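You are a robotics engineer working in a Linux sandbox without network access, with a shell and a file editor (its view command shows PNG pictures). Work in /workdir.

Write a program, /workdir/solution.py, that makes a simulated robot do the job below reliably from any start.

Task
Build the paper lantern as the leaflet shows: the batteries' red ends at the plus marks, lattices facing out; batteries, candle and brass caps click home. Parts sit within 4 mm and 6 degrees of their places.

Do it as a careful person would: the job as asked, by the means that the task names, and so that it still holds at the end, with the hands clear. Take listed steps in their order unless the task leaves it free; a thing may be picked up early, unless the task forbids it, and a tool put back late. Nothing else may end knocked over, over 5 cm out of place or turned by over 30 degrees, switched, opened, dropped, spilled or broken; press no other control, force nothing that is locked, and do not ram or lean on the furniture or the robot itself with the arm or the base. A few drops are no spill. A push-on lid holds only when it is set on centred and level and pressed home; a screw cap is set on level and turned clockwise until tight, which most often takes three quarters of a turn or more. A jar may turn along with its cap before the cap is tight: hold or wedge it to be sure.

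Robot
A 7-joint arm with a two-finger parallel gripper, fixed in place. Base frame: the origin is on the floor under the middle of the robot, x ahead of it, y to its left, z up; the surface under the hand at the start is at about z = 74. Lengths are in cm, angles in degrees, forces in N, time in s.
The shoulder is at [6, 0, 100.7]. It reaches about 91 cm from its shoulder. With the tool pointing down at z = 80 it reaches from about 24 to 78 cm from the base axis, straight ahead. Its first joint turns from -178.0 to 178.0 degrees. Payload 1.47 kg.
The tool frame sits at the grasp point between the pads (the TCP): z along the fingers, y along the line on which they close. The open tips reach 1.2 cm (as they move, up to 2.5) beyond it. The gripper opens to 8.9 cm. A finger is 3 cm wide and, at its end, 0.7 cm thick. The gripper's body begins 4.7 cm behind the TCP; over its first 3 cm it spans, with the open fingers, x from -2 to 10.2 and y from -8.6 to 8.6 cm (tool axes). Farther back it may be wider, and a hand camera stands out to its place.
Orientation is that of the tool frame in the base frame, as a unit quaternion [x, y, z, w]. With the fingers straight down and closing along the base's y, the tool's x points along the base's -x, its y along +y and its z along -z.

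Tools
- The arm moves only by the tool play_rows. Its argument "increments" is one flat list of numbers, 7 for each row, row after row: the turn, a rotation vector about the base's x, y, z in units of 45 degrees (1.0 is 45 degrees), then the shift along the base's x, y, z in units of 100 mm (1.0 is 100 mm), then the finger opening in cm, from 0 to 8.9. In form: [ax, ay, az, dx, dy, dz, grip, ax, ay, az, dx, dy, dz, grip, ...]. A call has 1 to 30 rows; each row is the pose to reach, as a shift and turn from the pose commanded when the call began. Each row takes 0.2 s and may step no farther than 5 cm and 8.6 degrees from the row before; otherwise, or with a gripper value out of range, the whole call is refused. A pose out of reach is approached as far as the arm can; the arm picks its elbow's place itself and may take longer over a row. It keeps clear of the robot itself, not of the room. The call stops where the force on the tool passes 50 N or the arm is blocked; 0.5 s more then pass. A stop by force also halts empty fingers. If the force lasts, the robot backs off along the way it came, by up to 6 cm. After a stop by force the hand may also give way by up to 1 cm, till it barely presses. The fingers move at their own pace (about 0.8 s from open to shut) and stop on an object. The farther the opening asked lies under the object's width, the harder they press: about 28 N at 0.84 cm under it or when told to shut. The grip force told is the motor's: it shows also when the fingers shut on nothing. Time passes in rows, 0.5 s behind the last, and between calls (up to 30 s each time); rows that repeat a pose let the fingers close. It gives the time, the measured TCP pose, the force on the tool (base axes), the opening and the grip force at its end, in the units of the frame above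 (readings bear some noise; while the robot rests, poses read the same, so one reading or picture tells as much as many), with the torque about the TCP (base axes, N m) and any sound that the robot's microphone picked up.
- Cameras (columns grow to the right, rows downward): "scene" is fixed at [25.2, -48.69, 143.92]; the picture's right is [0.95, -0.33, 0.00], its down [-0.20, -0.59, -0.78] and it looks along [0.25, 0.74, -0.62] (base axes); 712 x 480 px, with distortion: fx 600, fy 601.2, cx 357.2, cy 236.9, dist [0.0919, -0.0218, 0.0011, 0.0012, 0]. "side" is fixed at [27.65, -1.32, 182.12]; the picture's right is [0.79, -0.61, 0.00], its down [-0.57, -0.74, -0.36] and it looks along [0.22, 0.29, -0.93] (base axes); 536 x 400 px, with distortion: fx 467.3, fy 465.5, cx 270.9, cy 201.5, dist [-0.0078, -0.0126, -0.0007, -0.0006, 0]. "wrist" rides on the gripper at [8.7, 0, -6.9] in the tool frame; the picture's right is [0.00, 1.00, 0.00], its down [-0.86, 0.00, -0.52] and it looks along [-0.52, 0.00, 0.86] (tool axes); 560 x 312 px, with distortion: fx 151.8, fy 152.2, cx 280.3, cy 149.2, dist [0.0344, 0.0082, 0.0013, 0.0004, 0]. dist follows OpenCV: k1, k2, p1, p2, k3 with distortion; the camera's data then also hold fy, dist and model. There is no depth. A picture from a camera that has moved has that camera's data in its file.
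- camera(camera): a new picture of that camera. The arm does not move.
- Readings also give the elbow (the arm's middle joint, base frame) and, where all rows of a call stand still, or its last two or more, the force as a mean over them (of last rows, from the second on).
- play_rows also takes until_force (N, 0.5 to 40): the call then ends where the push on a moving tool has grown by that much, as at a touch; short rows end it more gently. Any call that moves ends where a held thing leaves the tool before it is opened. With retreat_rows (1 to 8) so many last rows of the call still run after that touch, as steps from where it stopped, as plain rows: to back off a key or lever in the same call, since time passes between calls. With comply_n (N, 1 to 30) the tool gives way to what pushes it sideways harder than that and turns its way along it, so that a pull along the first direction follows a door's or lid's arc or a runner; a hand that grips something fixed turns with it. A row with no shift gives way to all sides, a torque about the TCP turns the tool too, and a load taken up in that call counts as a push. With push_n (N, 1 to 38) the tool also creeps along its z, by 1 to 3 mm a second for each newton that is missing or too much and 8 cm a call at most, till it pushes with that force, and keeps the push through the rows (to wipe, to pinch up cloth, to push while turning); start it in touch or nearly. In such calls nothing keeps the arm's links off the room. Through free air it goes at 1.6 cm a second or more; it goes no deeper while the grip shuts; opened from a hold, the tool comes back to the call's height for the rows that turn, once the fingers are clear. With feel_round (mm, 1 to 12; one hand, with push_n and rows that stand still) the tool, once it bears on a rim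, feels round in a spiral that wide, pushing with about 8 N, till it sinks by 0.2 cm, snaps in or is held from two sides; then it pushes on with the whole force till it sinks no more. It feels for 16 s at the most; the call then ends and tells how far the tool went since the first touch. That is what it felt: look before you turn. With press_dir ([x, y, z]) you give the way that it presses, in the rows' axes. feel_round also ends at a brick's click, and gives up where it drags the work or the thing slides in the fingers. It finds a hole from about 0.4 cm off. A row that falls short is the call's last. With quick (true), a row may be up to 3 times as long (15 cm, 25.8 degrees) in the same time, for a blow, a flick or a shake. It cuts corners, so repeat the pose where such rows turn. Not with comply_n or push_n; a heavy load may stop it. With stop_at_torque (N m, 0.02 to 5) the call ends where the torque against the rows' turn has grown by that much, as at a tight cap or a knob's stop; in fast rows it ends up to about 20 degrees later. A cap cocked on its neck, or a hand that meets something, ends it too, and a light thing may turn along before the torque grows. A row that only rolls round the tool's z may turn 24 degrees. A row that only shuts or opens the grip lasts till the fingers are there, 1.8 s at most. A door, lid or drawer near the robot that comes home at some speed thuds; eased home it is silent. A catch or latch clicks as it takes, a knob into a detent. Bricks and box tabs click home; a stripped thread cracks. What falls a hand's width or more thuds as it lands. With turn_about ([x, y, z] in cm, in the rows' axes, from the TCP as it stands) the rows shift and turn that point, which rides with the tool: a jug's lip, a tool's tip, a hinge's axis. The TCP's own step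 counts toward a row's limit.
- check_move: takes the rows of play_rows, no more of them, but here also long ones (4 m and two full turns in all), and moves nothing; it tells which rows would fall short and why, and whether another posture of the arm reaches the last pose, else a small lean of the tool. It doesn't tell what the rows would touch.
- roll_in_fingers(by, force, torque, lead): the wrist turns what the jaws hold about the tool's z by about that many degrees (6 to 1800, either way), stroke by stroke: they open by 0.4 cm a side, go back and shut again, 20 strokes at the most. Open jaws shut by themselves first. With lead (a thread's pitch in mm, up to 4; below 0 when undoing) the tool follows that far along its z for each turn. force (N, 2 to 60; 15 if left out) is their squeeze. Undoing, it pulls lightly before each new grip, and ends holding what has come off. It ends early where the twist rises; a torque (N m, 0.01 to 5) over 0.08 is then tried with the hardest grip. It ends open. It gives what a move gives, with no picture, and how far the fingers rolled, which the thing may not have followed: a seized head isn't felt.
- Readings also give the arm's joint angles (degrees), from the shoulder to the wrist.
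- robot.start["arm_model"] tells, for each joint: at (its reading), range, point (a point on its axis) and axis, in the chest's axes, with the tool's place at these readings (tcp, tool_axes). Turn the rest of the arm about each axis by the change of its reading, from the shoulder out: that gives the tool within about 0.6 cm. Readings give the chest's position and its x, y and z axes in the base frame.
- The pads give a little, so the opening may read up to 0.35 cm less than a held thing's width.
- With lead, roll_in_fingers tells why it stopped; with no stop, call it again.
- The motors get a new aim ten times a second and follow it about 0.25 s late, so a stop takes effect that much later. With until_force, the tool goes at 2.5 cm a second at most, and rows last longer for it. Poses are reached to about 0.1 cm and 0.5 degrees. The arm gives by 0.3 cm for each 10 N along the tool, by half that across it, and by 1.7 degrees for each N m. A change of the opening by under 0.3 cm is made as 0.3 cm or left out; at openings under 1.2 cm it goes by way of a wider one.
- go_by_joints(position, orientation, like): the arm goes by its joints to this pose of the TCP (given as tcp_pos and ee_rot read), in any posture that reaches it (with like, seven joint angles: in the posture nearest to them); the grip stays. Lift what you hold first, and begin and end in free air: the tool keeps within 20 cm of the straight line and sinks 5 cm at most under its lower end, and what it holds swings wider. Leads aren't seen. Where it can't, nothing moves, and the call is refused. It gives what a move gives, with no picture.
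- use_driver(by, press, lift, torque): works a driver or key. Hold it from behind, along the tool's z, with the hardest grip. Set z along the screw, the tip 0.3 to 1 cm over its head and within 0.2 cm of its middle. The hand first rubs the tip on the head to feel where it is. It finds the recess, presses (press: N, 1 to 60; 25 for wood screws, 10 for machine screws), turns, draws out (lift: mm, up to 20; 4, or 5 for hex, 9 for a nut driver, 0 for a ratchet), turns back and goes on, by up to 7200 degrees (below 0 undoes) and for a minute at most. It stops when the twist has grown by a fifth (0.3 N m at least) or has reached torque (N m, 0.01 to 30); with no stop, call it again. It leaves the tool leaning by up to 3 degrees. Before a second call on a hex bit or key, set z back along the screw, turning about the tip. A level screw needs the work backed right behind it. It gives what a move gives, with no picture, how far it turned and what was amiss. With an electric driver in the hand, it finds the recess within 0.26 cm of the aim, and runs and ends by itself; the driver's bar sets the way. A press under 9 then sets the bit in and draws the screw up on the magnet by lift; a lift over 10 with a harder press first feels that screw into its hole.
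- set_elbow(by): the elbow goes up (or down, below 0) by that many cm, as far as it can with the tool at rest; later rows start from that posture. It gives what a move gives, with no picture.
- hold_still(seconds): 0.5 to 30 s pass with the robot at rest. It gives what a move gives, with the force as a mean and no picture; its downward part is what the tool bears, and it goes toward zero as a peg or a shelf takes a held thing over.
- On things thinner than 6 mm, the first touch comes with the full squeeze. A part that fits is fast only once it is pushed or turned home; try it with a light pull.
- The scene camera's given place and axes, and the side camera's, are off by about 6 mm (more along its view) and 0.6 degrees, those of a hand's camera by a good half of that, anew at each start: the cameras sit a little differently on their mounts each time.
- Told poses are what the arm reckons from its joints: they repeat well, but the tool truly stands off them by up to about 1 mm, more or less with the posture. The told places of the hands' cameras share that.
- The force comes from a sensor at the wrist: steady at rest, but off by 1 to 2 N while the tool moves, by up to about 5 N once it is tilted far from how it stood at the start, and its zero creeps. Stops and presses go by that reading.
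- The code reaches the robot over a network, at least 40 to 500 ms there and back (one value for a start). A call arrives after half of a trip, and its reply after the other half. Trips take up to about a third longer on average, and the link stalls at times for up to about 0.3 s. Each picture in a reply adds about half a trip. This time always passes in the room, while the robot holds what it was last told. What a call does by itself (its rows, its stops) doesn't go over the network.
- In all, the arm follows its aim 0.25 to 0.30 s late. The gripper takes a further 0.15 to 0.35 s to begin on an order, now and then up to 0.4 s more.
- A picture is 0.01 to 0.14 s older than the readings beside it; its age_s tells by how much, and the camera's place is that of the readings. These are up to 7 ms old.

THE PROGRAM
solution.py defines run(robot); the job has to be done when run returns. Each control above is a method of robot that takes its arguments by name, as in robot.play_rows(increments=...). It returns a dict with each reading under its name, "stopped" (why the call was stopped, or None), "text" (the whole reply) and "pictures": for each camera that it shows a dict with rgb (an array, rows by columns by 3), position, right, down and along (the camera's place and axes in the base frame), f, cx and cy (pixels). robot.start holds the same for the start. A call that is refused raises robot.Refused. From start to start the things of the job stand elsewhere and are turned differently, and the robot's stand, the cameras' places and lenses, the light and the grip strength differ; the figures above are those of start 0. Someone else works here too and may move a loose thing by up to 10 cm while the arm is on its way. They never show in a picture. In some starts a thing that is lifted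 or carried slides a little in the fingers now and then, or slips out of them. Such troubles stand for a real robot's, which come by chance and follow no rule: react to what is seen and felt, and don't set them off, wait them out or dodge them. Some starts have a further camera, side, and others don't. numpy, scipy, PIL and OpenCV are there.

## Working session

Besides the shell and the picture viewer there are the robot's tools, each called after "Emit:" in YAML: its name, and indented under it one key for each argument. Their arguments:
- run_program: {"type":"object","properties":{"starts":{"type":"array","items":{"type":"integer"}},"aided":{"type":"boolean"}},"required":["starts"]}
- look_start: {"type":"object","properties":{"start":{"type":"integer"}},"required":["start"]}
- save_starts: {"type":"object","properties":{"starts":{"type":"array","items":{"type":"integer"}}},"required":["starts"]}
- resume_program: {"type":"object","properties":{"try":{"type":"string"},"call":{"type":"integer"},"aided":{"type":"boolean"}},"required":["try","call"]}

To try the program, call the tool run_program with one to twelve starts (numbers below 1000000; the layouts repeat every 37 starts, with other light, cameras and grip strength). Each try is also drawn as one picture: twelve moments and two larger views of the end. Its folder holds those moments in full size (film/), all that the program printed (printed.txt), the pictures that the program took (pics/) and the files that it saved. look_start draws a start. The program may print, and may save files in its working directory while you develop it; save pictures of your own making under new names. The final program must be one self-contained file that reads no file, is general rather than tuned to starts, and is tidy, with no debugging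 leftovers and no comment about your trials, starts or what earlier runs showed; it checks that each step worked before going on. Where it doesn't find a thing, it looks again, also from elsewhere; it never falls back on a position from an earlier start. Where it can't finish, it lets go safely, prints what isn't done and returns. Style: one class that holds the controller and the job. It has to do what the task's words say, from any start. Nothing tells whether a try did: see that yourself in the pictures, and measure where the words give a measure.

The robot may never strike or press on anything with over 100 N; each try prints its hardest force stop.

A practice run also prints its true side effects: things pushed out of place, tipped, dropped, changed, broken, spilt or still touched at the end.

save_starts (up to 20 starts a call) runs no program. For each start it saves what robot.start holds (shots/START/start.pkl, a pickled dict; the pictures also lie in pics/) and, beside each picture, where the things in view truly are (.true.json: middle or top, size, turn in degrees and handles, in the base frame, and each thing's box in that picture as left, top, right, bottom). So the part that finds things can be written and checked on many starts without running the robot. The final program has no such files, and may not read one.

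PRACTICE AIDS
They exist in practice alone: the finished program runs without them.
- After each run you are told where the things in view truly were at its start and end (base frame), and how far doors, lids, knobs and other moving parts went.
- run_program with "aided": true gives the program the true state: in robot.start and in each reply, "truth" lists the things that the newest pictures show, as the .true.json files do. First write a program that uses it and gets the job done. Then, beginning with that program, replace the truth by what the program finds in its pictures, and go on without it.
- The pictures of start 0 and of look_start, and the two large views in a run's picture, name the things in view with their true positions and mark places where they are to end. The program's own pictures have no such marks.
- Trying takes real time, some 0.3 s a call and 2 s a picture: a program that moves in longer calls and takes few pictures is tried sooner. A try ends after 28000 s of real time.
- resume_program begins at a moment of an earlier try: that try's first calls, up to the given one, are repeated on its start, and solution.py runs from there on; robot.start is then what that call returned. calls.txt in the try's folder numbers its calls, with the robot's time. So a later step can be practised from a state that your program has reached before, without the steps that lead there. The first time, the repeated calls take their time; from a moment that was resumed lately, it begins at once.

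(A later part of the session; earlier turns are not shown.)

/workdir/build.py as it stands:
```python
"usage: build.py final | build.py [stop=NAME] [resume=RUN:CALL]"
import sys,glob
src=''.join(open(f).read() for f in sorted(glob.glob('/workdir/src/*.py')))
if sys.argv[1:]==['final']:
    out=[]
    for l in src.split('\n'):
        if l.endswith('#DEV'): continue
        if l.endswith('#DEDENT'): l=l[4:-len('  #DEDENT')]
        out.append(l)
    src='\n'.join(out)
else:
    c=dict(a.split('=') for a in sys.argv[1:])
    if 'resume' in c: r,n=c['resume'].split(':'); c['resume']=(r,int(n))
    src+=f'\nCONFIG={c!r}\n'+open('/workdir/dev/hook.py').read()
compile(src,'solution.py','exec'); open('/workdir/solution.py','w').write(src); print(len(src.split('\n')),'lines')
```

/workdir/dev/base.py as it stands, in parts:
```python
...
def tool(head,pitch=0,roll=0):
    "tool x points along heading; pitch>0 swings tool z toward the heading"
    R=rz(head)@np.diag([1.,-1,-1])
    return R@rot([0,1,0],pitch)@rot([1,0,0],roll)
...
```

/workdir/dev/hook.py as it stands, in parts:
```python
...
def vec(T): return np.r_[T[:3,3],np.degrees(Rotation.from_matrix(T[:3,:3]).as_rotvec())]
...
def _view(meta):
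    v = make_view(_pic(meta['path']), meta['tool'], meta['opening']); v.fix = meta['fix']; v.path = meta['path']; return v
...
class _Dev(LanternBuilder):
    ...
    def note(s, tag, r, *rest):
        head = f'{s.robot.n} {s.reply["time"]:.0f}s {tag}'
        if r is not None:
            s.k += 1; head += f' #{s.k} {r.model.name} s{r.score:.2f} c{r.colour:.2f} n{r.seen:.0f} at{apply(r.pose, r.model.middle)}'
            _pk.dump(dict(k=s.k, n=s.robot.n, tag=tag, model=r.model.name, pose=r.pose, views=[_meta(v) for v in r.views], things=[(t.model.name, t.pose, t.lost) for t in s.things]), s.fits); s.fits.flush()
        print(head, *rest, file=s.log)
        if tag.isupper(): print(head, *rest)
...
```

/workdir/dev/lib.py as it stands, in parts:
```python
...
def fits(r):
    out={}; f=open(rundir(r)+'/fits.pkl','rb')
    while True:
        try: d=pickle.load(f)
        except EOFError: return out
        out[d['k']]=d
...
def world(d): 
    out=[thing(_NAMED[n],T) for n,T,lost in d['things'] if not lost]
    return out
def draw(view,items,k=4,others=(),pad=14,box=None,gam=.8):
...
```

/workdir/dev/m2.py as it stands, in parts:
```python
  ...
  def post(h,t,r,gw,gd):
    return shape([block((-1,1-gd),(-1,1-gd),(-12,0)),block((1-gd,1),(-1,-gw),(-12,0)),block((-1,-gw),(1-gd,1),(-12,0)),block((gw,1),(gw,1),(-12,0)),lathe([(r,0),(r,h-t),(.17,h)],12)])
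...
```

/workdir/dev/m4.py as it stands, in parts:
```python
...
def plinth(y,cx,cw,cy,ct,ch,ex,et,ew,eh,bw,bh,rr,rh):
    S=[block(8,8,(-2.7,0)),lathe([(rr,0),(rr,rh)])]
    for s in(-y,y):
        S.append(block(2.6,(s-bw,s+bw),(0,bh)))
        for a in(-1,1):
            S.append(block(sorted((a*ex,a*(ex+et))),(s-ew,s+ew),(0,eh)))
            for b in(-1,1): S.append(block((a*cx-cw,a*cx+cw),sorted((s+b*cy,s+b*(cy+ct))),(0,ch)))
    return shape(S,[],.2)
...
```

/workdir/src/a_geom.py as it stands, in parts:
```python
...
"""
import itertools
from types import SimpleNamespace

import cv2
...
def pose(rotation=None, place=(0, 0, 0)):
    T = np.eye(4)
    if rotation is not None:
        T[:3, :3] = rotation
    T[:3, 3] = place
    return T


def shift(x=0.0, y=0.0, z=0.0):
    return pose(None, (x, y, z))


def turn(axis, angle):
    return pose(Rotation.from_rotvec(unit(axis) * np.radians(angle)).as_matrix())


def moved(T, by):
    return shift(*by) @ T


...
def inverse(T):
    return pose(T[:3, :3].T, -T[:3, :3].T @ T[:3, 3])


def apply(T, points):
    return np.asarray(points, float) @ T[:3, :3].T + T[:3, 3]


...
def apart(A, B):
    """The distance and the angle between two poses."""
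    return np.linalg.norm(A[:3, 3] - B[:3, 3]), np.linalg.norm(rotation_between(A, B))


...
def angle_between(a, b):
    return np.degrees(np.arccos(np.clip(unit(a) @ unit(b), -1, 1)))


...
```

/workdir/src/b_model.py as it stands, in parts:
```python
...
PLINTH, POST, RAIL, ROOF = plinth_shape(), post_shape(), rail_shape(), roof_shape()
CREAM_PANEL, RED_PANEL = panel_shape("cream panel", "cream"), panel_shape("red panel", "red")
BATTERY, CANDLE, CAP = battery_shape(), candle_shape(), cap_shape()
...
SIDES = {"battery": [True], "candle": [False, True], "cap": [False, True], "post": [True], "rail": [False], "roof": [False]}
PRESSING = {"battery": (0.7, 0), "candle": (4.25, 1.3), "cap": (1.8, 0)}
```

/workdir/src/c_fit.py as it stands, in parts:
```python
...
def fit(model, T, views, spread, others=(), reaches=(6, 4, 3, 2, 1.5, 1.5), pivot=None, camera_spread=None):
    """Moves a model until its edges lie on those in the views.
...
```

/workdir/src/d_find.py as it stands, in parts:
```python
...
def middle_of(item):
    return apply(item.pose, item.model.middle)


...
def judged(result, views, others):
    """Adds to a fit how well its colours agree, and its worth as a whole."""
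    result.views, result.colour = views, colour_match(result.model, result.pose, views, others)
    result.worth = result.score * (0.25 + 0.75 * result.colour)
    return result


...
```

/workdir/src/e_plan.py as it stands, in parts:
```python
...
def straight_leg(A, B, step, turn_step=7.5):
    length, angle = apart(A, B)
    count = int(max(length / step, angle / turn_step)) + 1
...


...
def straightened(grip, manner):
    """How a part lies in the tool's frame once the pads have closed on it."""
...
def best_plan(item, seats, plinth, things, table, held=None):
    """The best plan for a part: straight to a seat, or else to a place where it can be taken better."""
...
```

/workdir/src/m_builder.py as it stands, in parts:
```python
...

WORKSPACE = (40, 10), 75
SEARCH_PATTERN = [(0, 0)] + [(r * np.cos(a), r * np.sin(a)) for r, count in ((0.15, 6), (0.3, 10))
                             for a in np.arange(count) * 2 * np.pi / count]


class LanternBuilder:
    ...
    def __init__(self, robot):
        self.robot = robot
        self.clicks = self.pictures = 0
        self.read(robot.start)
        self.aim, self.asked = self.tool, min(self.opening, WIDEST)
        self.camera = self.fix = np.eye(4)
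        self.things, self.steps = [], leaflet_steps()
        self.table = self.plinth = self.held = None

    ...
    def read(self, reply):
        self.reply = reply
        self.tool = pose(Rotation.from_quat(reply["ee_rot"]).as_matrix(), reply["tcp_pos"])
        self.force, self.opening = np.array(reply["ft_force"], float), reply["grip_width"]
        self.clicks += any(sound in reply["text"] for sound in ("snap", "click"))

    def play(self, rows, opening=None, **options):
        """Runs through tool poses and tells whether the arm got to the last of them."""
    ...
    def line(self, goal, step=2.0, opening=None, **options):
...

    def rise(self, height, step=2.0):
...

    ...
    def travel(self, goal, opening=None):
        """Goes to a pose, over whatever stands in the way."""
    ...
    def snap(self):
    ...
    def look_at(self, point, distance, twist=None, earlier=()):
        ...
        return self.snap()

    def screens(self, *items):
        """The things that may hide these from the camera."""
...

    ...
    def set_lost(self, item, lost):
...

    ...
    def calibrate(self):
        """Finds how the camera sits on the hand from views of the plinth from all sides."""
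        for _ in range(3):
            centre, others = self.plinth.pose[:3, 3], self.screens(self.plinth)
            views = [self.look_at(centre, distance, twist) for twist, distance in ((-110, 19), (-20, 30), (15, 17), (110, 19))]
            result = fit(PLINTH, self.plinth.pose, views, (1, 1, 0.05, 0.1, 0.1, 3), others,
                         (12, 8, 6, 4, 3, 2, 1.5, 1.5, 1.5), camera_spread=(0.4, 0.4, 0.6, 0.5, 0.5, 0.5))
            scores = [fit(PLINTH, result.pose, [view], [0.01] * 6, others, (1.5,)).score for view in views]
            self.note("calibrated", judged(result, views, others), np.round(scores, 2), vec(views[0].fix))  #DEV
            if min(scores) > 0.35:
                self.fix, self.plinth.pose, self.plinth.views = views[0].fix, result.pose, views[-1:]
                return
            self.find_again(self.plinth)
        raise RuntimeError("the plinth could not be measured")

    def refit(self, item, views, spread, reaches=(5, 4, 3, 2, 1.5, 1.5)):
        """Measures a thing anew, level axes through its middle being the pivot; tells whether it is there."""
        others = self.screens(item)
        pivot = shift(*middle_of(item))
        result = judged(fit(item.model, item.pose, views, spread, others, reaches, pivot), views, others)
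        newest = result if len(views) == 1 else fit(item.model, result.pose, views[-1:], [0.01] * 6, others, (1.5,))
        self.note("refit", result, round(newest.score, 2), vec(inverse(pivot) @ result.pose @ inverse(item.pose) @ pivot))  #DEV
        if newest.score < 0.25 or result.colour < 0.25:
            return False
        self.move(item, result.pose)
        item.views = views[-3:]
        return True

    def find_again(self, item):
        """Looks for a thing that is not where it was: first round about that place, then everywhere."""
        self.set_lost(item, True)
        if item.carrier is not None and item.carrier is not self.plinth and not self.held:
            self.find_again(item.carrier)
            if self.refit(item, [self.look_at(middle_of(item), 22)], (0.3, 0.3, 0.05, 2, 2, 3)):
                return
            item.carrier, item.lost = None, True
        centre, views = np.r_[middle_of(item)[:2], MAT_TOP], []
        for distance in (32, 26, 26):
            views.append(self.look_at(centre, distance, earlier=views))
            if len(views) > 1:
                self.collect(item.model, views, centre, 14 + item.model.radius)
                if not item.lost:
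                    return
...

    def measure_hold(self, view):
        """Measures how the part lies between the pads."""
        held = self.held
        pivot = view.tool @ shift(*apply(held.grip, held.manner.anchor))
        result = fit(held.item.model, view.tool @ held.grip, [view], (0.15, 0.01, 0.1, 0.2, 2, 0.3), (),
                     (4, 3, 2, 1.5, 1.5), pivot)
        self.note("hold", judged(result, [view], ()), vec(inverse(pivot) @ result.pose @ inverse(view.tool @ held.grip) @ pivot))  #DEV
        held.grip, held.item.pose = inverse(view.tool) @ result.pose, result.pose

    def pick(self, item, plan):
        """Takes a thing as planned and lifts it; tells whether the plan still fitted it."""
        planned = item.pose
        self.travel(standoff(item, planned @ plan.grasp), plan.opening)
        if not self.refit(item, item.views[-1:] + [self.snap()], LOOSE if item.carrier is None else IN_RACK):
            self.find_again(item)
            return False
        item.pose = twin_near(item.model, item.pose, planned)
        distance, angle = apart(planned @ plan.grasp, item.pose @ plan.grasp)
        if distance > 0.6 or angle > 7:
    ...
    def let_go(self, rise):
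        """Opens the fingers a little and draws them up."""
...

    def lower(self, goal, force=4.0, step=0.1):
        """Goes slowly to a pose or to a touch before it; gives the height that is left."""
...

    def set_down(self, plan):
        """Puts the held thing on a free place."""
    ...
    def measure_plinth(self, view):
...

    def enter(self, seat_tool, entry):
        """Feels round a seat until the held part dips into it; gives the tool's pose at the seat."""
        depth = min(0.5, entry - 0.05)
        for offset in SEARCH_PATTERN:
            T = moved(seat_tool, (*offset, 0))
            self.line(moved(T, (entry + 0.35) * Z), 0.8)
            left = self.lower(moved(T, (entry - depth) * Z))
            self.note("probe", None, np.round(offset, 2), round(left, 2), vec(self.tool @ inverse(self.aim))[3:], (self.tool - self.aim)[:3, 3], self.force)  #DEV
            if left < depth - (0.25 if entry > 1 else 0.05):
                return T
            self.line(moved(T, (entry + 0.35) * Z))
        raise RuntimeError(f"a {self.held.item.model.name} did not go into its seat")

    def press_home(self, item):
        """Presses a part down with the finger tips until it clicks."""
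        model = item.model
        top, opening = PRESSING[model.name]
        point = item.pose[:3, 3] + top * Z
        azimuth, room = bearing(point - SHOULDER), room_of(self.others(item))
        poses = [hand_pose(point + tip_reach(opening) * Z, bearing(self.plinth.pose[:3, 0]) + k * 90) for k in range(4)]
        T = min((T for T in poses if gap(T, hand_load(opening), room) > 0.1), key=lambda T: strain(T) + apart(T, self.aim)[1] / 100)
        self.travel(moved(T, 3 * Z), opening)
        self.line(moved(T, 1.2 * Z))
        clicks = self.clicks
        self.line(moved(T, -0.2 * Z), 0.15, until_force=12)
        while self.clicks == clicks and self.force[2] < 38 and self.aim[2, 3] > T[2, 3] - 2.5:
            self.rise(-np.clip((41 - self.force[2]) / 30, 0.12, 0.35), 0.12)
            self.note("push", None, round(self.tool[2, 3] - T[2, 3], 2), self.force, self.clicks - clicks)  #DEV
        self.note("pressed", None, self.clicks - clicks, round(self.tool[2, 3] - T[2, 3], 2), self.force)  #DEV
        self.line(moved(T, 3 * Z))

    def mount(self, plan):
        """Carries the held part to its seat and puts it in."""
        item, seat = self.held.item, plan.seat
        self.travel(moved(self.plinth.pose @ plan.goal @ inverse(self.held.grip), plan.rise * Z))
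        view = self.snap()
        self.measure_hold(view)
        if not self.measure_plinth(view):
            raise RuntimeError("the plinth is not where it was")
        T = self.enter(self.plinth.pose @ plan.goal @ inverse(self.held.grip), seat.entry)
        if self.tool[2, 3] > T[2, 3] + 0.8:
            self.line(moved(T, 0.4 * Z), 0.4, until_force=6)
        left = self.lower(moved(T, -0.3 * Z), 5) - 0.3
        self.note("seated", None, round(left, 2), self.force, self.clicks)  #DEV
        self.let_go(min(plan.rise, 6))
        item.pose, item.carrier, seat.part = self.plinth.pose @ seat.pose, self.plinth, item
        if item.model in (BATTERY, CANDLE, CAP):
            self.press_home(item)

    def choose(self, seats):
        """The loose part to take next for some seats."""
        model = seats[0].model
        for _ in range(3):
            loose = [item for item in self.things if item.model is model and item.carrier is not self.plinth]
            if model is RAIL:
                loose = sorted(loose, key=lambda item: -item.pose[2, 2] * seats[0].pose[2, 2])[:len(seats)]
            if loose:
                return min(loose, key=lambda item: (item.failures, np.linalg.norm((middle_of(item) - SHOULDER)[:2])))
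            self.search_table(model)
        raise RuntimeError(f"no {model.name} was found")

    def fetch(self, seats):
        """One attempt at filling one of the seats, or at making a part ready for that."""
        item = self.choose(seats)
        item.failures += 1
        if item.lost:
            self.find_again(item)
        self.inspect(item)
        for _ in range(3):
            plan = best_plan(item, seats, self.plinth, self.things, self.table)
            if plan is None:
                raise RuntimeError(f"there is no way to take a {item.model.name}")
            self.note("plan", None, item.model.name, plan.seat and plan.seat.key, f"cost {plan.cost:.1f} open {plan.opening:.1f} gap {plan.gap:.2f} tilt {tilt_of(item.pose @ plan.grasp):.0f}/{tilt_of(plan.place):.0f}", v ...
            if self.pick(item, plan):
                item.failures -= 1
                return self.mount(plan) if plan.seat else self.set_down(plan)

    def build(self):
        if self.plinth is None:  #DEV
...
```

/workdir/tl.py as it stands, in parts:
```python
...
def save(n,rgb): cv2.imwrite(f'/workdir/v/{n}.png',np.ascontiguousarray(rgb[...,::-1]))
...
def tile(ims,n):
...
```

```bash
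cd /workdir && awk '$1>=126 && $1<=133' runs/013_start0/calls.log | cut -c1-200; cat > dev/t15.py <<'EOF'
exec(open('/workdir/dev/lib.py').read())
F=fits('013_start0'); ims=[]
for k in (43,48,53,58):
    d=F[k]; v=_view(d['views'][-1]); W=world(d); c=next(t for t in W if t.model is CANDLE); oth=[t for t in W if t is not c]
    r=fit(CANDLE,c.pose,[v],(.02,.02,.5,2,2,1),oth); print(r.score,r.seen,vec(inverse(d['pose'])@r.pose)[:3],r.pose[:3,2])
    ims.append(draw(v,[(CANDLE,c.pose)],400,oth,pad=40))
save('t1',tile(ims,4))
EOF
python dev/t15.py
```

```text
126 204.0 play_rows 10r g1.3  [39.78, 28.8, 86.51] F [0.3, 0.7, 0.1] T [-0.1, 0.04, 0.0] w 1.32 0.1 
127 204.8 play_rows 1r g1.3  [39.81, 28.76, 84.75] F [0.2, -0.1, -0.1] T [0.03, 0.03, -0.01] w 1.32 0.1 
128 207.4 play_rows 10r g1.3 {'until_force': 12} [39.86, 28.86, 83.76] F [-2.4, -2.6, 9.8] T [-0.14, 0.17, -0.01] w 1.4 1.7 
129 209.5 play_rows 3r g1.3  [39.83, 28.85, 83.74] F [-6.0, -4.8, 18.0] T [-0.24, 0.39, -0.01] w 1.04 8.1 
130 210.7 play_rows 3r g1.3  [39.91, 28.91, 83.7] F [-6.9, -5.8, 27.0] T [-0.4, 0.45, 0.0] w 1.04 7.9 
131 211.9 play_rows 3r g1.3  [39.77, 28.81, 83.62] F [-12.3, -10.9, 34.4] T [-0.36, 0.51, 0.01] w 1.04 7.2 heard: snap
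132 213.6 play_rows 3r g1.3  [39.84, 28.79, 86.55] F [0.5, 0.6, 0.4] T [-0.08, 0.06, -0.02] w 1.29 0.0 heard: pop
133 216.1 play_rows 9r g1.3  [63.78, 20.46, 97.51] F [0.2, 0.5, 0.5] T [-0.09, 0.03, -0.01] w 1.29 0.1 
0.8300611500686115 118.90821412103124 [ 0.02 -0.05  0.1 ] [-0.    0.01  1.  ]
0.8229761769693789 121.1276246475902 [ 0.12 -0.02  0.36] [-0.01 -0.01  1.  ]
0.8262663085734129 117.87645789731978 [-0.09  0.04  0.14] [0.03 0.   1.  ]
0.8147071975294039 111.00626213619441 [0.08 0.04 0.33] [ 0.   -0.01  1.  ]
```

View /workdir/v/t1.png

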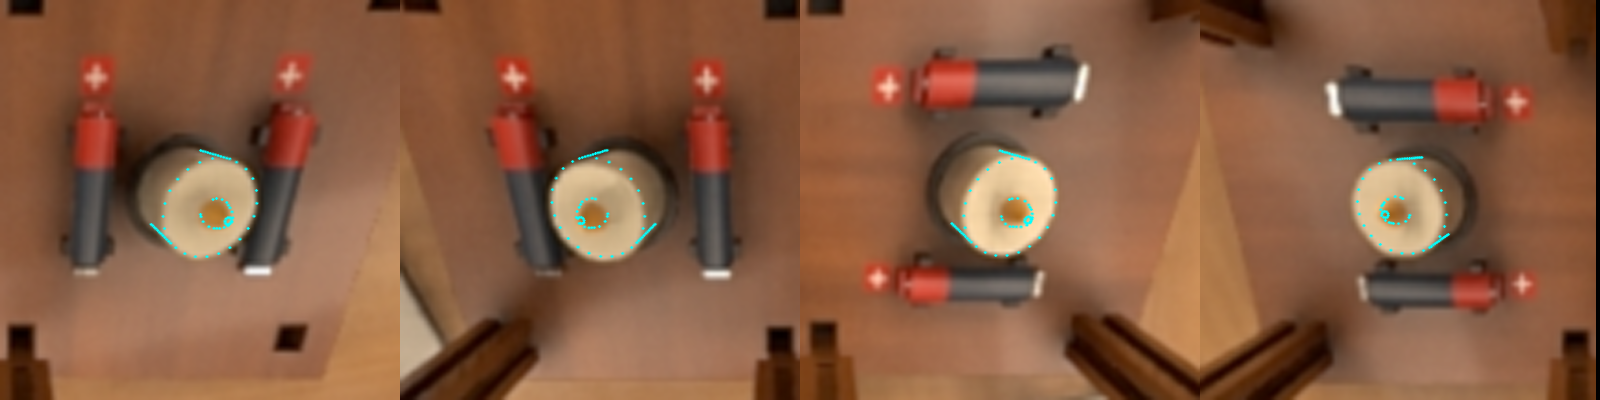

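```bash
cd /workdir && python - <<'EOF'
p='src/b_model.py'; s=open(p).read()
s=s.replace('"candle": (4.25, 1.3)','"candle": (4.25, 1.8)')
open(p,'w').write(s)
p='src/m_builder.py'; s=open(p).read()
s=s.replace('''        self.clicks += any(sound in reply["text"] for sound in ("snap", "click"))
''','''        for sound in re.findall("snap|click|pop", reply["text"]):
            self.latched = sound != "pop"
''').replace("self.clicks = self.pictures = 0","self.latched, self.pictures = False, 0")
s=s.replace(s[s.index("        self.line(moved(T, 1.2 * Z))\n        clicks"):s.index("    def mount(")],'''        for _ in range(3):
            self.line(moved(T, 1.0 * Z))
            self.line(moved(T, -0.2 * Z), 0.15, until_force=5)
            touch = self.aim
            while not self.latched and self.force[2] < 39 and self.aim[2, 3] > T[2, 3] - 2.6:
                deeper = np.clip((42 - self.force[2]) / 30, 0.12, 0.3)
                self.line(moved(self.aim, np.r_[GIVE * self.force[:2], -deeper]), 0.2)
            self.note("pressed", None, self.latched, round(self.tool[2, 3] - T[2, 3], 2), self.force, self.opening)  #DEV
            self.play(straight_leg(self.aim, touch, 0.4) + straight_leg(touch, moved(T, 3 * Z), 1.5))
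            if self.latched:
                return
        raise RuntimeError(f"a {model.name} did not click home")

    def enter_grooves(self, panel):
        """Dips one lower corner of the held panel into its groove, then the other; gives the tool's pose at the seat."""
        side = np.sign(self.held.grip[0, 0])
        corner, to_tool = shift(side * 5.45), inverse(self.held.grip)

        def at(height, along, lean, first, second):
            slant = turn(Z, np.degrees(side * (first - second) / 10.9)) @ turn(Y, side * lean)
            return panel @ shift(side * along, first, 12 + height) @ corner @ slant @ inverse(corner) @ to_tool

        for first in ACROSS:
            self.line(at(0.35, -0.12, 4.5, first, 0), 0.6)
            left = self.lower(at(-0.5, -0.12, 4.5, first, 0), 3, 0.08)
            self.note("corner A", None, first, round(left, 2), apply(inverse(panel) @ self.tool @ self.held.grip, [(side * 5.45, 0, 0), (-side * 5.45, 0, 0)]).ravel(), self.force, self.reply["ft_torque"])  #DEV
            if left < 0.2:
                break
            self.line(at(0.35, -0.12, 4.5, first, 0))
        else:
            raise RuntimeError("a panel did not go into its first groove")
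        for second in ACROSS:
            self.line(at(-0.5, 0.2, 4.5, first, second))
            self.play(straight_leg(self.aim, at(-0.55, 0.2, 0, first, second), 1, 0.45), until_force=3)
            corners = apply(inverse(panel) @ self.tool @ self.held.grip, [(side * 5.45, 0, 0), (-side * 5.45, 0, 0)])
            self.note("corner B", None, second, corners.ravel(), self.force, self.reply["ft_torque"], bool(self.reply["stopped"]))  #DEV
            if corners[1, 2] < 11.7:
                self.line(at(-0.7, 0, 0, 0, 0))
                return panel @ to_tool
            self.line(at(-0.5, 0.2, 4.5, first, second))
        raise RuntimeError("a panel did not go into its second groove")

''')
s=s.replace('''        T = self.enter(self.plinth.pose @ plan.goal @ inverse(self.held.grip), seat.entry)
''','''        for post in [other for other in self.things if other.model is POST and other.carrier is self.plinth and item.model is not POST]:  #DEV
            r = judged(fit(POST, post.pose, [view], (0.04, 0.04, 0.02, 0.6, 0.6, 2), self.screens(post)), [view], self.screens(post))  #DEV
            self.note("post", r, apply(inverse(self.plinth.pose @ plan.goal) @ r.pose, (0, 0, 12)))  #DEV
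        self.latched = False
        if item.model in (CREAM_PANEL, RED_PANEL):
            T = self.enter_grooves(self.plinth.pose @ plan.goal)
        else:
            T = self.enter(self.plinth.pose @ plan.goal @ inverse(self.held.grip), seat.entry)
''')
s=s.replace("self.force, self.clicks)","self.force)")
s=s.replace("WORKSPACE = (40, 10), 75\n","WORKSPACE = (40, 10), 75\nGIVE = 0.015\nACROSS = (0, 0.09, -0.09, 0, 0.18, -0.18, 0.05, -0.05, 0.27, -0.27)\n")
open(p,'w').write(s)
p='src/a_geom.py'; s=open(p).read()
s=s.replace("import itertools\n","import itertools\nimport re\n")
open(p,'w').write(s)
EOF
python build.py resume=013_start0:201
```

```text
1701 lines
```

Emit:
resume_program:
  try: "013_start0"
  call: 201

```text
start 0: the program ran to its end; ended at 784 s after 265 calls; force stops 0; side effects: none; picture: runs/014_start0/film.png
truly, at the start (base frame, cm): lantern plinth middle [39.7, 28.8, 76.0], turned 32.0 degrees; grooved post middle [63.9, 20.4, 83.0], turned -49.0 degrees; grooved post middle [68.2, 15.5, 83.0], turned -49.0 degrees; grooved post middle [72.5, 10.6, 83.0], turned -49.0 degrees; grooved post middle [76.7, 5.7, 83.0], turned -49.0 degrees; cream lattice panel middle [18.7, 55.3, 80.7], turned -45.0 degrees; red lattice panel middle [28.8, 45.0, 80.7], turned -45.0 degrees; cream lattice panel middle [23.7, 60.2, 80.7], turned -45.0 degrees; red lattice panel middle [33.8, 50.0, 80.7], turned -45.0 degrees; top rail middle [44.3, 2.5, 74.6], turned -55.0 degrees; top rail middle [49.5, 9.0, 75.4], turned 136.0 degrees; top rail middle [58.9, 10.4, 75.4], turned -49.0 degrees; top rail middle [62.7, 13.6, 75.4], turned -49.0 degrees; lantern roof middle [18.0, 38.7, 77.1], turned 127.0 degrees; lantern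 battery middle [66.1, -11.5, 75.2], turned 144.0 degrees; lantern battery middle [55.9, -3.1, 75.5], turned 8.0 degrees
truly, at the end (base frame, cm): lantern plinth middle [39.7, 28.8, 76.0], turned 32.0 degrees; grooved post middle [31.4, 30.7, 83.0], turned -58.0 degrees; grooved post middle [37.8, 20.6, 83.0], turned 32.0 degrees; grooved post middle [41.6, 37.1, 83.0], turned -148.0 degrees; grooved post middle [48.0, 27.0, 83.0], turned 122.0 degrees; cream lattice panel middle [36.6, 34.0, 82.7], turned -148.0 degrees; red lattice panel middle [34.6, 25.6, 82.7], turned -58.0 degrees; cream lattice panel middle [43.0, 23.8, 82.7], turned 32.0 degrees; red lattice panel middle [44.8, 32.0, 82.7], turned 122.0 degrees; top rail middle [42.9, 23.7, 89.4], turned 32.0 degrees; top rail middle [36.5, 33.9, 89.4], turned -148.0 degrees; top rail middle [34.6, 25.6, 89.4], turned 122.0 degrees; top rail middle [44.8, 32.0, 89.4], turned 122.0 degrees; lantern roof middle [39.6, 28.7, 91.7], turned 122.0 degrees; electric candle middle [39.7, 28.8, 80.0], turned 103.0 degrees; brass corner cap middle [48.0, 27.0, 90.9], turned -86.0 degrees
466 784s DONE
```

```bash
cd /workdir && grep -E -e "corner|probe|seated|pressed|plan " -e "hold.*panel" runs/014_start0/log.txt | cut -c1-135; grep heard runs/014_start0/calls.log | sed 's/.*heard/heard/' | sort | uniq -c; ls runs/014_start0/film; python -c "
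import cv2; im=cv2.imread('runs/014_start0/film.png'); print(im.shape)"
```

```text
203 337s plan cream panel ('cream panels', 1) cost 1.0 open 2.4 gap 0.60 tilt 0/0 [  0.     0.    12.67   0.   180.     0.  ]
210 346s hold #61 cream panel s0.77 c0.92 n212 at[18.89 55.13 84.37] [-0.01  0.    0.01 -0.05  0.35  0.07]
212 352s hold #62 cream panel s0.77 c0.83 n210 at[36.51 33.75 97.71] [ 0.04  0.    0.01 -0.02 -0.47 -0.05]
214 356s corner A 0 -0.01 [-5.38 -0.02 11.5   5.49  0.   12.33] [ 0.2 -0.1  0. ] [0.02, 0.02, -0.01]
216 360s corner B 0 [-5.71  0.02 11.44  5.19  0.02 11.43] [0.4 0.1 0.4] [-0.02, 0.06, -0.01] False
219 369s seated 0.01 [-0.1  0.2  0.6]
223 375s plan cream panel ('cream panels', 0) cost 1.1 open 2.4 gap 0.60 tilt 1/0 [  0.     0.    12.67 180.    -0.     0.  ]
230 386s hold #70 cream panel s0.73 c0.99 n211 at[23.7  60.18 84.44] [-0.06  0.    0.    0.08 -0.34 -0.02]
232 391s hold #71 cream panel s0.80 c0.86 n212 at[42.93 23.77 97.57] [-0.07  0.    0.03  0.02  0.33  0.05]
234 396s corner A 0 -0.03 [ 5.37  0.07 11.47 -5.5   0.06 12.32] [0.5 0.2 0.1] [-0.03, 0.07, -0.01]
236 399s corner B 0 [ 5.68  0.   11.41 -5.22  0.03 11.46] [0.3 0.4 0.1] [-0.06, 0.04, -0.01] False
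239 409s seated 0.04 [0.  0.1 0.6]
243 414s plan red panel ('red panels', 1) cost 1.3 open 2.4 gap 0.60 tilt 1/0 [  0.     0.    12.67   0.   180.     0.  ]
250 425s hold #79 red panel s0.81 c0.91 n216 at[28.83 44.97 84.37] [ 0.04  0.    0.01 -0.05 -0.33  0.06]
252 428s hold #80 red panel s0.64 c0.81 n213 at[34.54 25.6  97.66] [ 0.02  0.   -0.   -0.01 -0.39 -0.06]
254 433s corner A 0 -0.0 [-5.35  0.07 11.49  5.52  0.04 12.36] [ 0.4 -0.2  0. ] [0.04, 0.05, -0.01]
256 436s corner B 0 [-5.67  0.04 11.47  5.23  0.04 11.45] [ 0.3  0.2 -0.3] [-0.04, 0.04, -0.01] False
259 446s seated -0.02 [0.3 0.  0.4]
263 452s plan red panel ('red panels', 0) cost 1.4 open 2.4 gap 0.60 tilt 1/0 [  0.     0.    12.67   0.   180.     0.  ]
270 460s hold #88 red panel s0.80 c0.91 n213 at[33.85 49.84 84.29] [ 0.05  0.    0.01 -0.06 -0.46  0.07]
273 469s hold #89 red panel s0.67 c1.00 n216 at[44.8  31.97 97.63] [-0.    0.   -0.02 -0.01 -0.24  0.06]
275 473s corner A 0 0.01 [-5.31 -0.02 11.51  5.55 -0.06 12.37] [ 0.2  0.1 -0.1] [-0.02, 0.03, -0.01]
277 477s corner B 0 [-5.63 -0.02 11.49  5.27 -0.01 11.46] [-0.2  0.2  0. ] [-0.01, -0.02, -0.01] False
280 486s seated -0.01 [-0.5  0.4  4.3]
284 493s plan rail ('lower rails', 0) cost 0.9 open 3.8 gap 0.60 tilt 2/0 [  0.     0.     2.15   0.   180.     0.  ]
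295 509s probe [0 0] -0.01 [ 0.01 -0.11 -0.07] [-0.    0.02 -0.01] [0.3 0.5 0. ]
297 513s seated 0.09 [0.3 0.  0.7]
301 518s plan rail ('lower rails', 1) cost 0.9 open 3.8 gap 0.60 tilt 2/0 [  0.     0.     2.15   0.   180.     0.  ]
312 537s probe [0 0] -0.04 [ 0.14 -0.33 -0.03] [ 0.03  0.03 -0.04] [0.5 0.3 0. ]
314 540s seated 0.08 [0.2 0.2 0.5]
318 547s plan rail ('upper rails', 1) cost 1.5 open 3.8 gap 0.60 tilt 1/0 [ -0.    0.   -2.3   0.    0.  180. ]
330 568s probe [0 0] -0.03 [-0.18 -0.11  0.08] [ 0.    0.07 -0.03] [0.4 0.4 0.1]
332 573s seated 0.46 [ 0.1 -0.2  0.4]
336 579s plan rail ('upper rails', 0) cost 1.6 open 3.8 gap 0.60 tilt 4/0 [ -0.    0.   -2.3   0.    0.  180. ]
349 604s probe [0 0] -0.01 [0.08 0.05 0.27] [ 0.03  0.06 -0.01] [ 0.2  0.4 -0.1]
351 608s seated 0.61 [0.3 0.  1.3]
355 614s plan cap ('brass caps', 3) cost 1.3 open 3.4 gap 0.20 tilt 1/0 [  0.     0.     2.7  142.8  109.58   0.  ]
366 632s probe [0 0] -0.02 [-0.03  0.05 -0.05] [ 0.04  0.08 -0.02] [0.1 0.1 0.2]
367 634s seated 0.58 [-0.1  0.1  1. ]
376 645s pressed True 0.1 [-0.5 -0.2 16.4] 0.0
379 651s plan cap ('brass caps', 2) cost 1.3 open 3.4 gap 0.20 tilt 2/0 [  0.     0.     2.7  127.28 127.28   0.  ]
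390 671s probe [0 0] -0.01 [-0.26 -0.16 -0.06] [ 0.05  0.06 -0.01] [0.2 0.2 0.2]
391 673s seated 0.28 [0.1 0.1 0.8]
400 684s pressed True 0.04 [-1.3 -0.1 20. ] 0.0
403 691s plan cap ('brass caps', 0) cost 1.4 open 3.4 gap 0.35 tilt 1/0 [  0.     0.     2.85 166.3   68.88   0.  ]
414 708s probe [0 0] 0.01 [ 0.06 -0.08  0.13] [0.02 0.07 0.01] [ 0.2  0.3 -0.1]
415 710s seated 0.23 [0.2 0.2 0.8]
425 722s pressed True 0.11 [-0.7 -0.7 19.7] 0.0
428 728s plan cap ('brass caps', 1) cost 1.4 open 3.4 gap 0.20 tilt 1/0 [  0.     0.     2.7  127.28 127.28   0.  ]
439 745s probe [0 0] -0.04 [-0.32  0.04 -0.04] [ 0.01  0.06 -0.04] [0.5 0.2 0.1]
440 747s seated 0.19 [0.1 0.1 0.7]
449 760s pressed True 0.09 [-0.4 -0.9 17.9] 0.0
452 764s plan roof ('roof', 0) cost 0.8 open 3.6 gap 0.60 tilt 0/0 [  0.     0.     5.   109.58 142.8    0.  ]
463 780s probe [0 0] -0.02 [ 0.01 -0.23  0.14] [ 0.05  0.01 -0.02] [-0.1 -0.1 -1. ]
464 782s seated 0.04 [-0.3 -0.2  0.6]
      4 heard: snap
00_136s.png
01_165s.png
02_201s.png
03_226s.png
04_270s.png
05_320s.png
06_375s.png
07_443s.png
08_521s.png
09_583s.png
10_682s.png
11_784s.png
(1000, 1280, 3)
```

View /workdir/runs/014_start0/film.png

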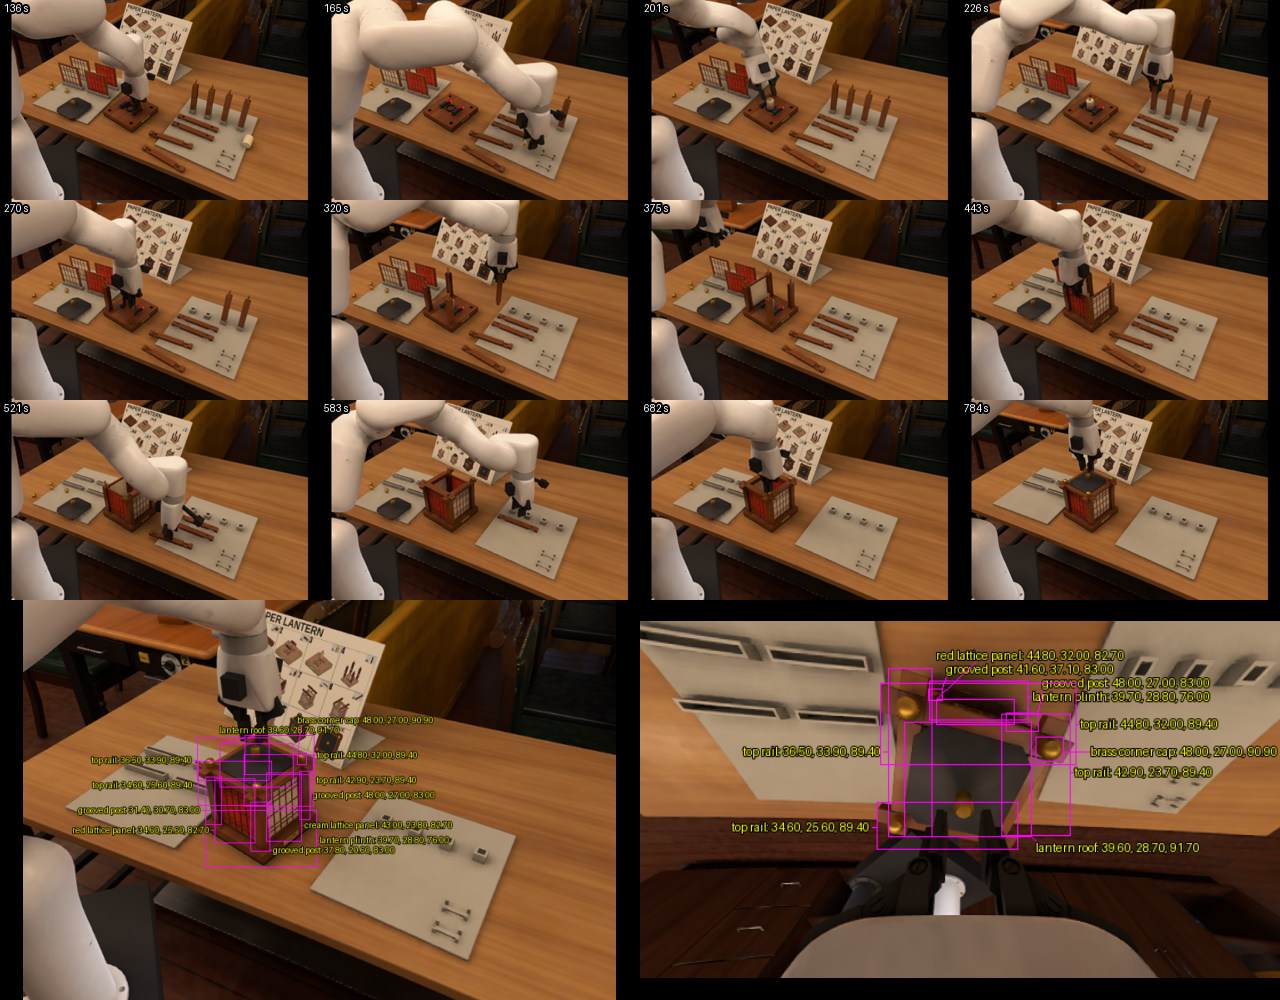

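```bash
cd /workdir
cp -r src /tmp/src_014; grep " post " runs/014_start0/log.txt | grep -v refit | sed -n '1,4p;17,20p;25,28p' | cut -c1-120
```

```text
212 352s post #64 post s0.83 c0.40 n41 at[31.45 30.67 83.03] [ 6.01  0.04 12.  ]
212 352s post #65 post s0.68 c1.00 n312 at[37.91 20.54 83.04] [ 5.97 12.07 12.  ]
212 352s post #66 post s0.49 c0.82 n127 at[41.58 37.11 83.01] [-5.97  0.03 12.  ]
212 352s post #67 post s0.81 c1.00 n238 at[48.05 26.99 83.02] [-6.04 12.05 12.  ]
293 505s post #100 post s0.49 c0.70 n270 at[31.34 30.54 83.02] [  5.92 -12.07  -0.6 ]
293 505s post #101 post s0.00 c0.40 n0 at[37.8  20.38 83.03] [ 6.  -0.  -0.6]
293 505s post #102 post s0.66 c0.70 n351 at[41.48 36.98 83.  ] [ -6.09 -11.99  -0.6 ]
293 505s post #103 post s0.00 c0.40 n0 at[47.9  26.86 83.01] [-6.   0.  -0.6]
328 564s post #118 post s0.00 c0.40 n0 at[31.49 30.56 83.02] [-6.   0.   0.6]
328 564s post #119 post s0.00 c0.40 n0 at[38.01 20.49 83.03] [ 6.  -0.   0.6]
328 564s post #120 post s0.63 c0.70 n196 at[41.57 37.1  83.  ] [ -6.02 -12.01   0.6 ]
328 564s post #121 post s0.51 c1.00 n208 at[48.09 27.01 83.01] [  6.01 -12.01   0.6 ]
```

```bash
cd /workdir && python - <<'EOF'
p='src/m_builder.py'; s=open(p).read()
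s=s.replace(s[s.index("    def measure_hold("):s.index("    def pick(")],'''    def measure_hold(self, view):
        """Measures how the part lies between the pads; it may have slid or swung there."""
        held, model = self.held, self.held.item.model
        anchor = apply(held.grip, held.manner.anchor)
        T, pivot = view.tool @ held.grip, view.tool @ shift(*anchor)
        result = fit(model, T, [view], (0.15, 0.01, 0.1, 0.2, 2, 0.3), (), (4, 3, 2, 1.5, 1.5), pivot)
        slid = [fit(model, start @ inverse(pivot) @ T, [view], (0.3, 0.01, 0.3, 0.2, 5, 0.3), (), (6, 4, 3, 2, 1.5), start)
                for drop in (0, 0.5, 1.1) for swing in (-16, -7, 0, 7, 16)
                for start in [moved(pivot, -drop * Z) @ turn(Y, swing)]]
        best = max(slid, key=lambda other: other.score)
        self.note("hold", judged(result, [view], ()), vec(inverse(pivot) @ result.pose @ inverse(T) @ pivot)[::2], f"| alt {best.score:.2f}", vec(inverse(pivot) @ best.pose @ inverse(T) @ pivot)[::2], self.opening)  #DEV
        if best.score > result.score + 0.07:
            result = best
            self.note("SLID", judged(result, [view], ()), vec(inverse(pivot) @ result.pose @ inverse(T) @ pivot)[::2])  #DEV
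        held.grip = straightened(inverse(view.tool) @ result.pose, held.manner)
        held.item.pose = view.tool @ held.grip

''')
s=s.replace(s[s.index("    def mount("):s.index("    def choose(")],'''    def work_in(self, T):
        """Lowers the held part to its seat, with small circles where it hangs on an edge; gives the height left."""
        if self.tool[2, 3] > T[2, 3] + 1.5:
            self.line(moved(T, 0.8 * Z), 0.4, until_force=6)
        for radius in (0.12, 0.18, 0.24, 0.3, None):
            left = self.lower(moved(T, -0.3 * Z), 4) - 0.3
            self.note("lowered", None, round(left, 2), self.force)  #DEV
            if left < 0.22 or radius is None or self.held.item.model.name in PRESSING:
                return left
            centre = moved(T, (left - 0.2) * Z)
            self.play([moved(centre, radius * np.array([np.cos(a), np.sin(a), 0])) @ turn(Z, 3 * radius * np.sin(1.5 * a))
                       for a in np.linspace(0, 4 * np.pi, 13)] + [centre])

    def mount(self, plan):
        """Carries the held part to its seat and puts it in."""
        item, seat = self.held.item, plan.seat
        for _ in range(3):
            self.travel(moved(self.plinth.pose @ plan.goal @ inverse(self.held.grip), plan.rise * Z))
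            view = self.snap()
            self.measure_hold(view)
            if not self.measure_plinth(view):
                self.set_lost(self.plinth, True)
                raise RuntimeError("the plinth was not where it had been")
            distance, angle = apart(self.aim, moved(self.plinth.pose @ plan.goal @ inverse(self.held.grip), plan.rise * Z))
            if distance < 0.5 and angle < 3:
                break
        self.latched = False
        try:
            if item.model in (CREAM_PANEL, RED_PANEL):
                T = self.enter_grooves(self.plinth.pose @ plan.goal)
            else:
                T = self.enter(self.plinth.pose @ plan.goal @ inverse(self.held.grip), seat.entry)
            if self.work_in(T) > max(0.8, seat.entry / 2 - 3):
                raise RuntimeError(f"a {item.model.name} stuck on its way down")
        except RuntimeError:
            self.rise(max(1, (self.plinth.pose @ plan.goal)[2, 3] + plan.rise - (self.aim @ self.held.grip)[2, 3]) if self.held else 4, 1.0)
            raise
        self.let_go(3)
        item.pose, item.carrier, seat.part = self.plinth.pose @ seat.pose, self.plinth, item
        try:
            if item.model.name in PRESSING:
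                self.press_home(item)
            self.check_seat(item)
        except RuntimeError:
            item.carrier, item.lost, seat.part = None, True, None
            raise

    def check_seat(self, item):
        """Looks whether a part sits in its place."""
        self.rise(4)
        views = [self.snap()]
        for _ in range(3):
            self.measure_plinth(views[-1])
            others = self.screens(item)
            result = judged(fit(item.model, item.pose, views, (0.2, 0.2, 0.2, 2, 2, 2), others, (4, 3, 2, 1.5, 1.5),
                                shift(*middle_of(item))), views, others)
            off = np.linalg.norm(apply(result.pose, item.model.middle) - middle_of(item))
            self.note("check", result, round(off, 2), round(angle_between(result.pose[:3, 2], item.pose[:3, 2]), 1))  #DEV
            if result.score > 0.3 and off < 0.25 and angle_between(result.pose[:3, 2], item.pose[:3, 2]) < 4:
                return
            views = views[-1:] + [self.look_at(middle_of(item), 20 + item.model.radius, earlier=views)]
        raise RuntimeError(f"a {item.model.name} does not sit in its place")

    def deliver(self, plan, seats):
        """Takes the held part where the plan says, with a new plan after each mishap."""
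        for _ in range(4):
            try:
                return self.mount(plan) if plan.seat else self.set_down(plan)
            except RuntimeError as trouble:
                self.note("MISHAP", None, trouble)  #DEV
                if not self.held:
                    raise
            if self.plinth.lost:
                self.find_again(self.plinth)
            plan = best_plan(self.held.item, seats, self.plinth, self.things, self.table, self.held)
            if plan is None:
                break
        raise RuntimeError(f"a {self.held.item.model.name} could not be put in")

''')
s=s.replace("return self.mount(plan) if plan.seat else self.set_down(plan)\n\n    def build","return self.deliver(plan, seats)\n\n    def build")
s=s.replace('''        self.line(moved(T, 1.0 * Z))
            self.line(moved(T, -0.2''','''        self.line(moved(T, 1.0 * Z))
            self.line(moved(T, -0.2''')
open(p,'w').write(s)
EOF
cat > dev/rep.py <<'EOF'
"rep.py RUNPREFIX: short report"
import glob,sys,re,collections
for d in sorted(glob.glob(f'/workdir/runs/{sys.argv[1]}*'),key=lambda d:int(d.split('start')[1])):
    L=open(d+'/log.txt').read().split('\n'); C=open(d+'/calls.log').read()
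    cnt=collections.Counter(l.split()[2] for l in L if len(l.split())>2 and l[0].isdigit())
    st=sum(' plan ' in l and 'None' in l for l in L); last=[l for l in L if l][-1][:60]
    cpu=[l for l in L if ' cpu ' in l]
    print(d.split('/')[-1],f"plans {cnt['plan']} staged {st} probes {cnt['probe']} corner {cnt['corner']} low {cnt['lowered']} chk {cnt['check']} found {cnt['found']}",dict(collections.Counter(re.findall('heard: ([a-z ,]+)',C))),'cpu',cpu[-1].split()[-1] if cpu else 0,'|',last)
EOF
python build.py
```

```text
1763 lines
```

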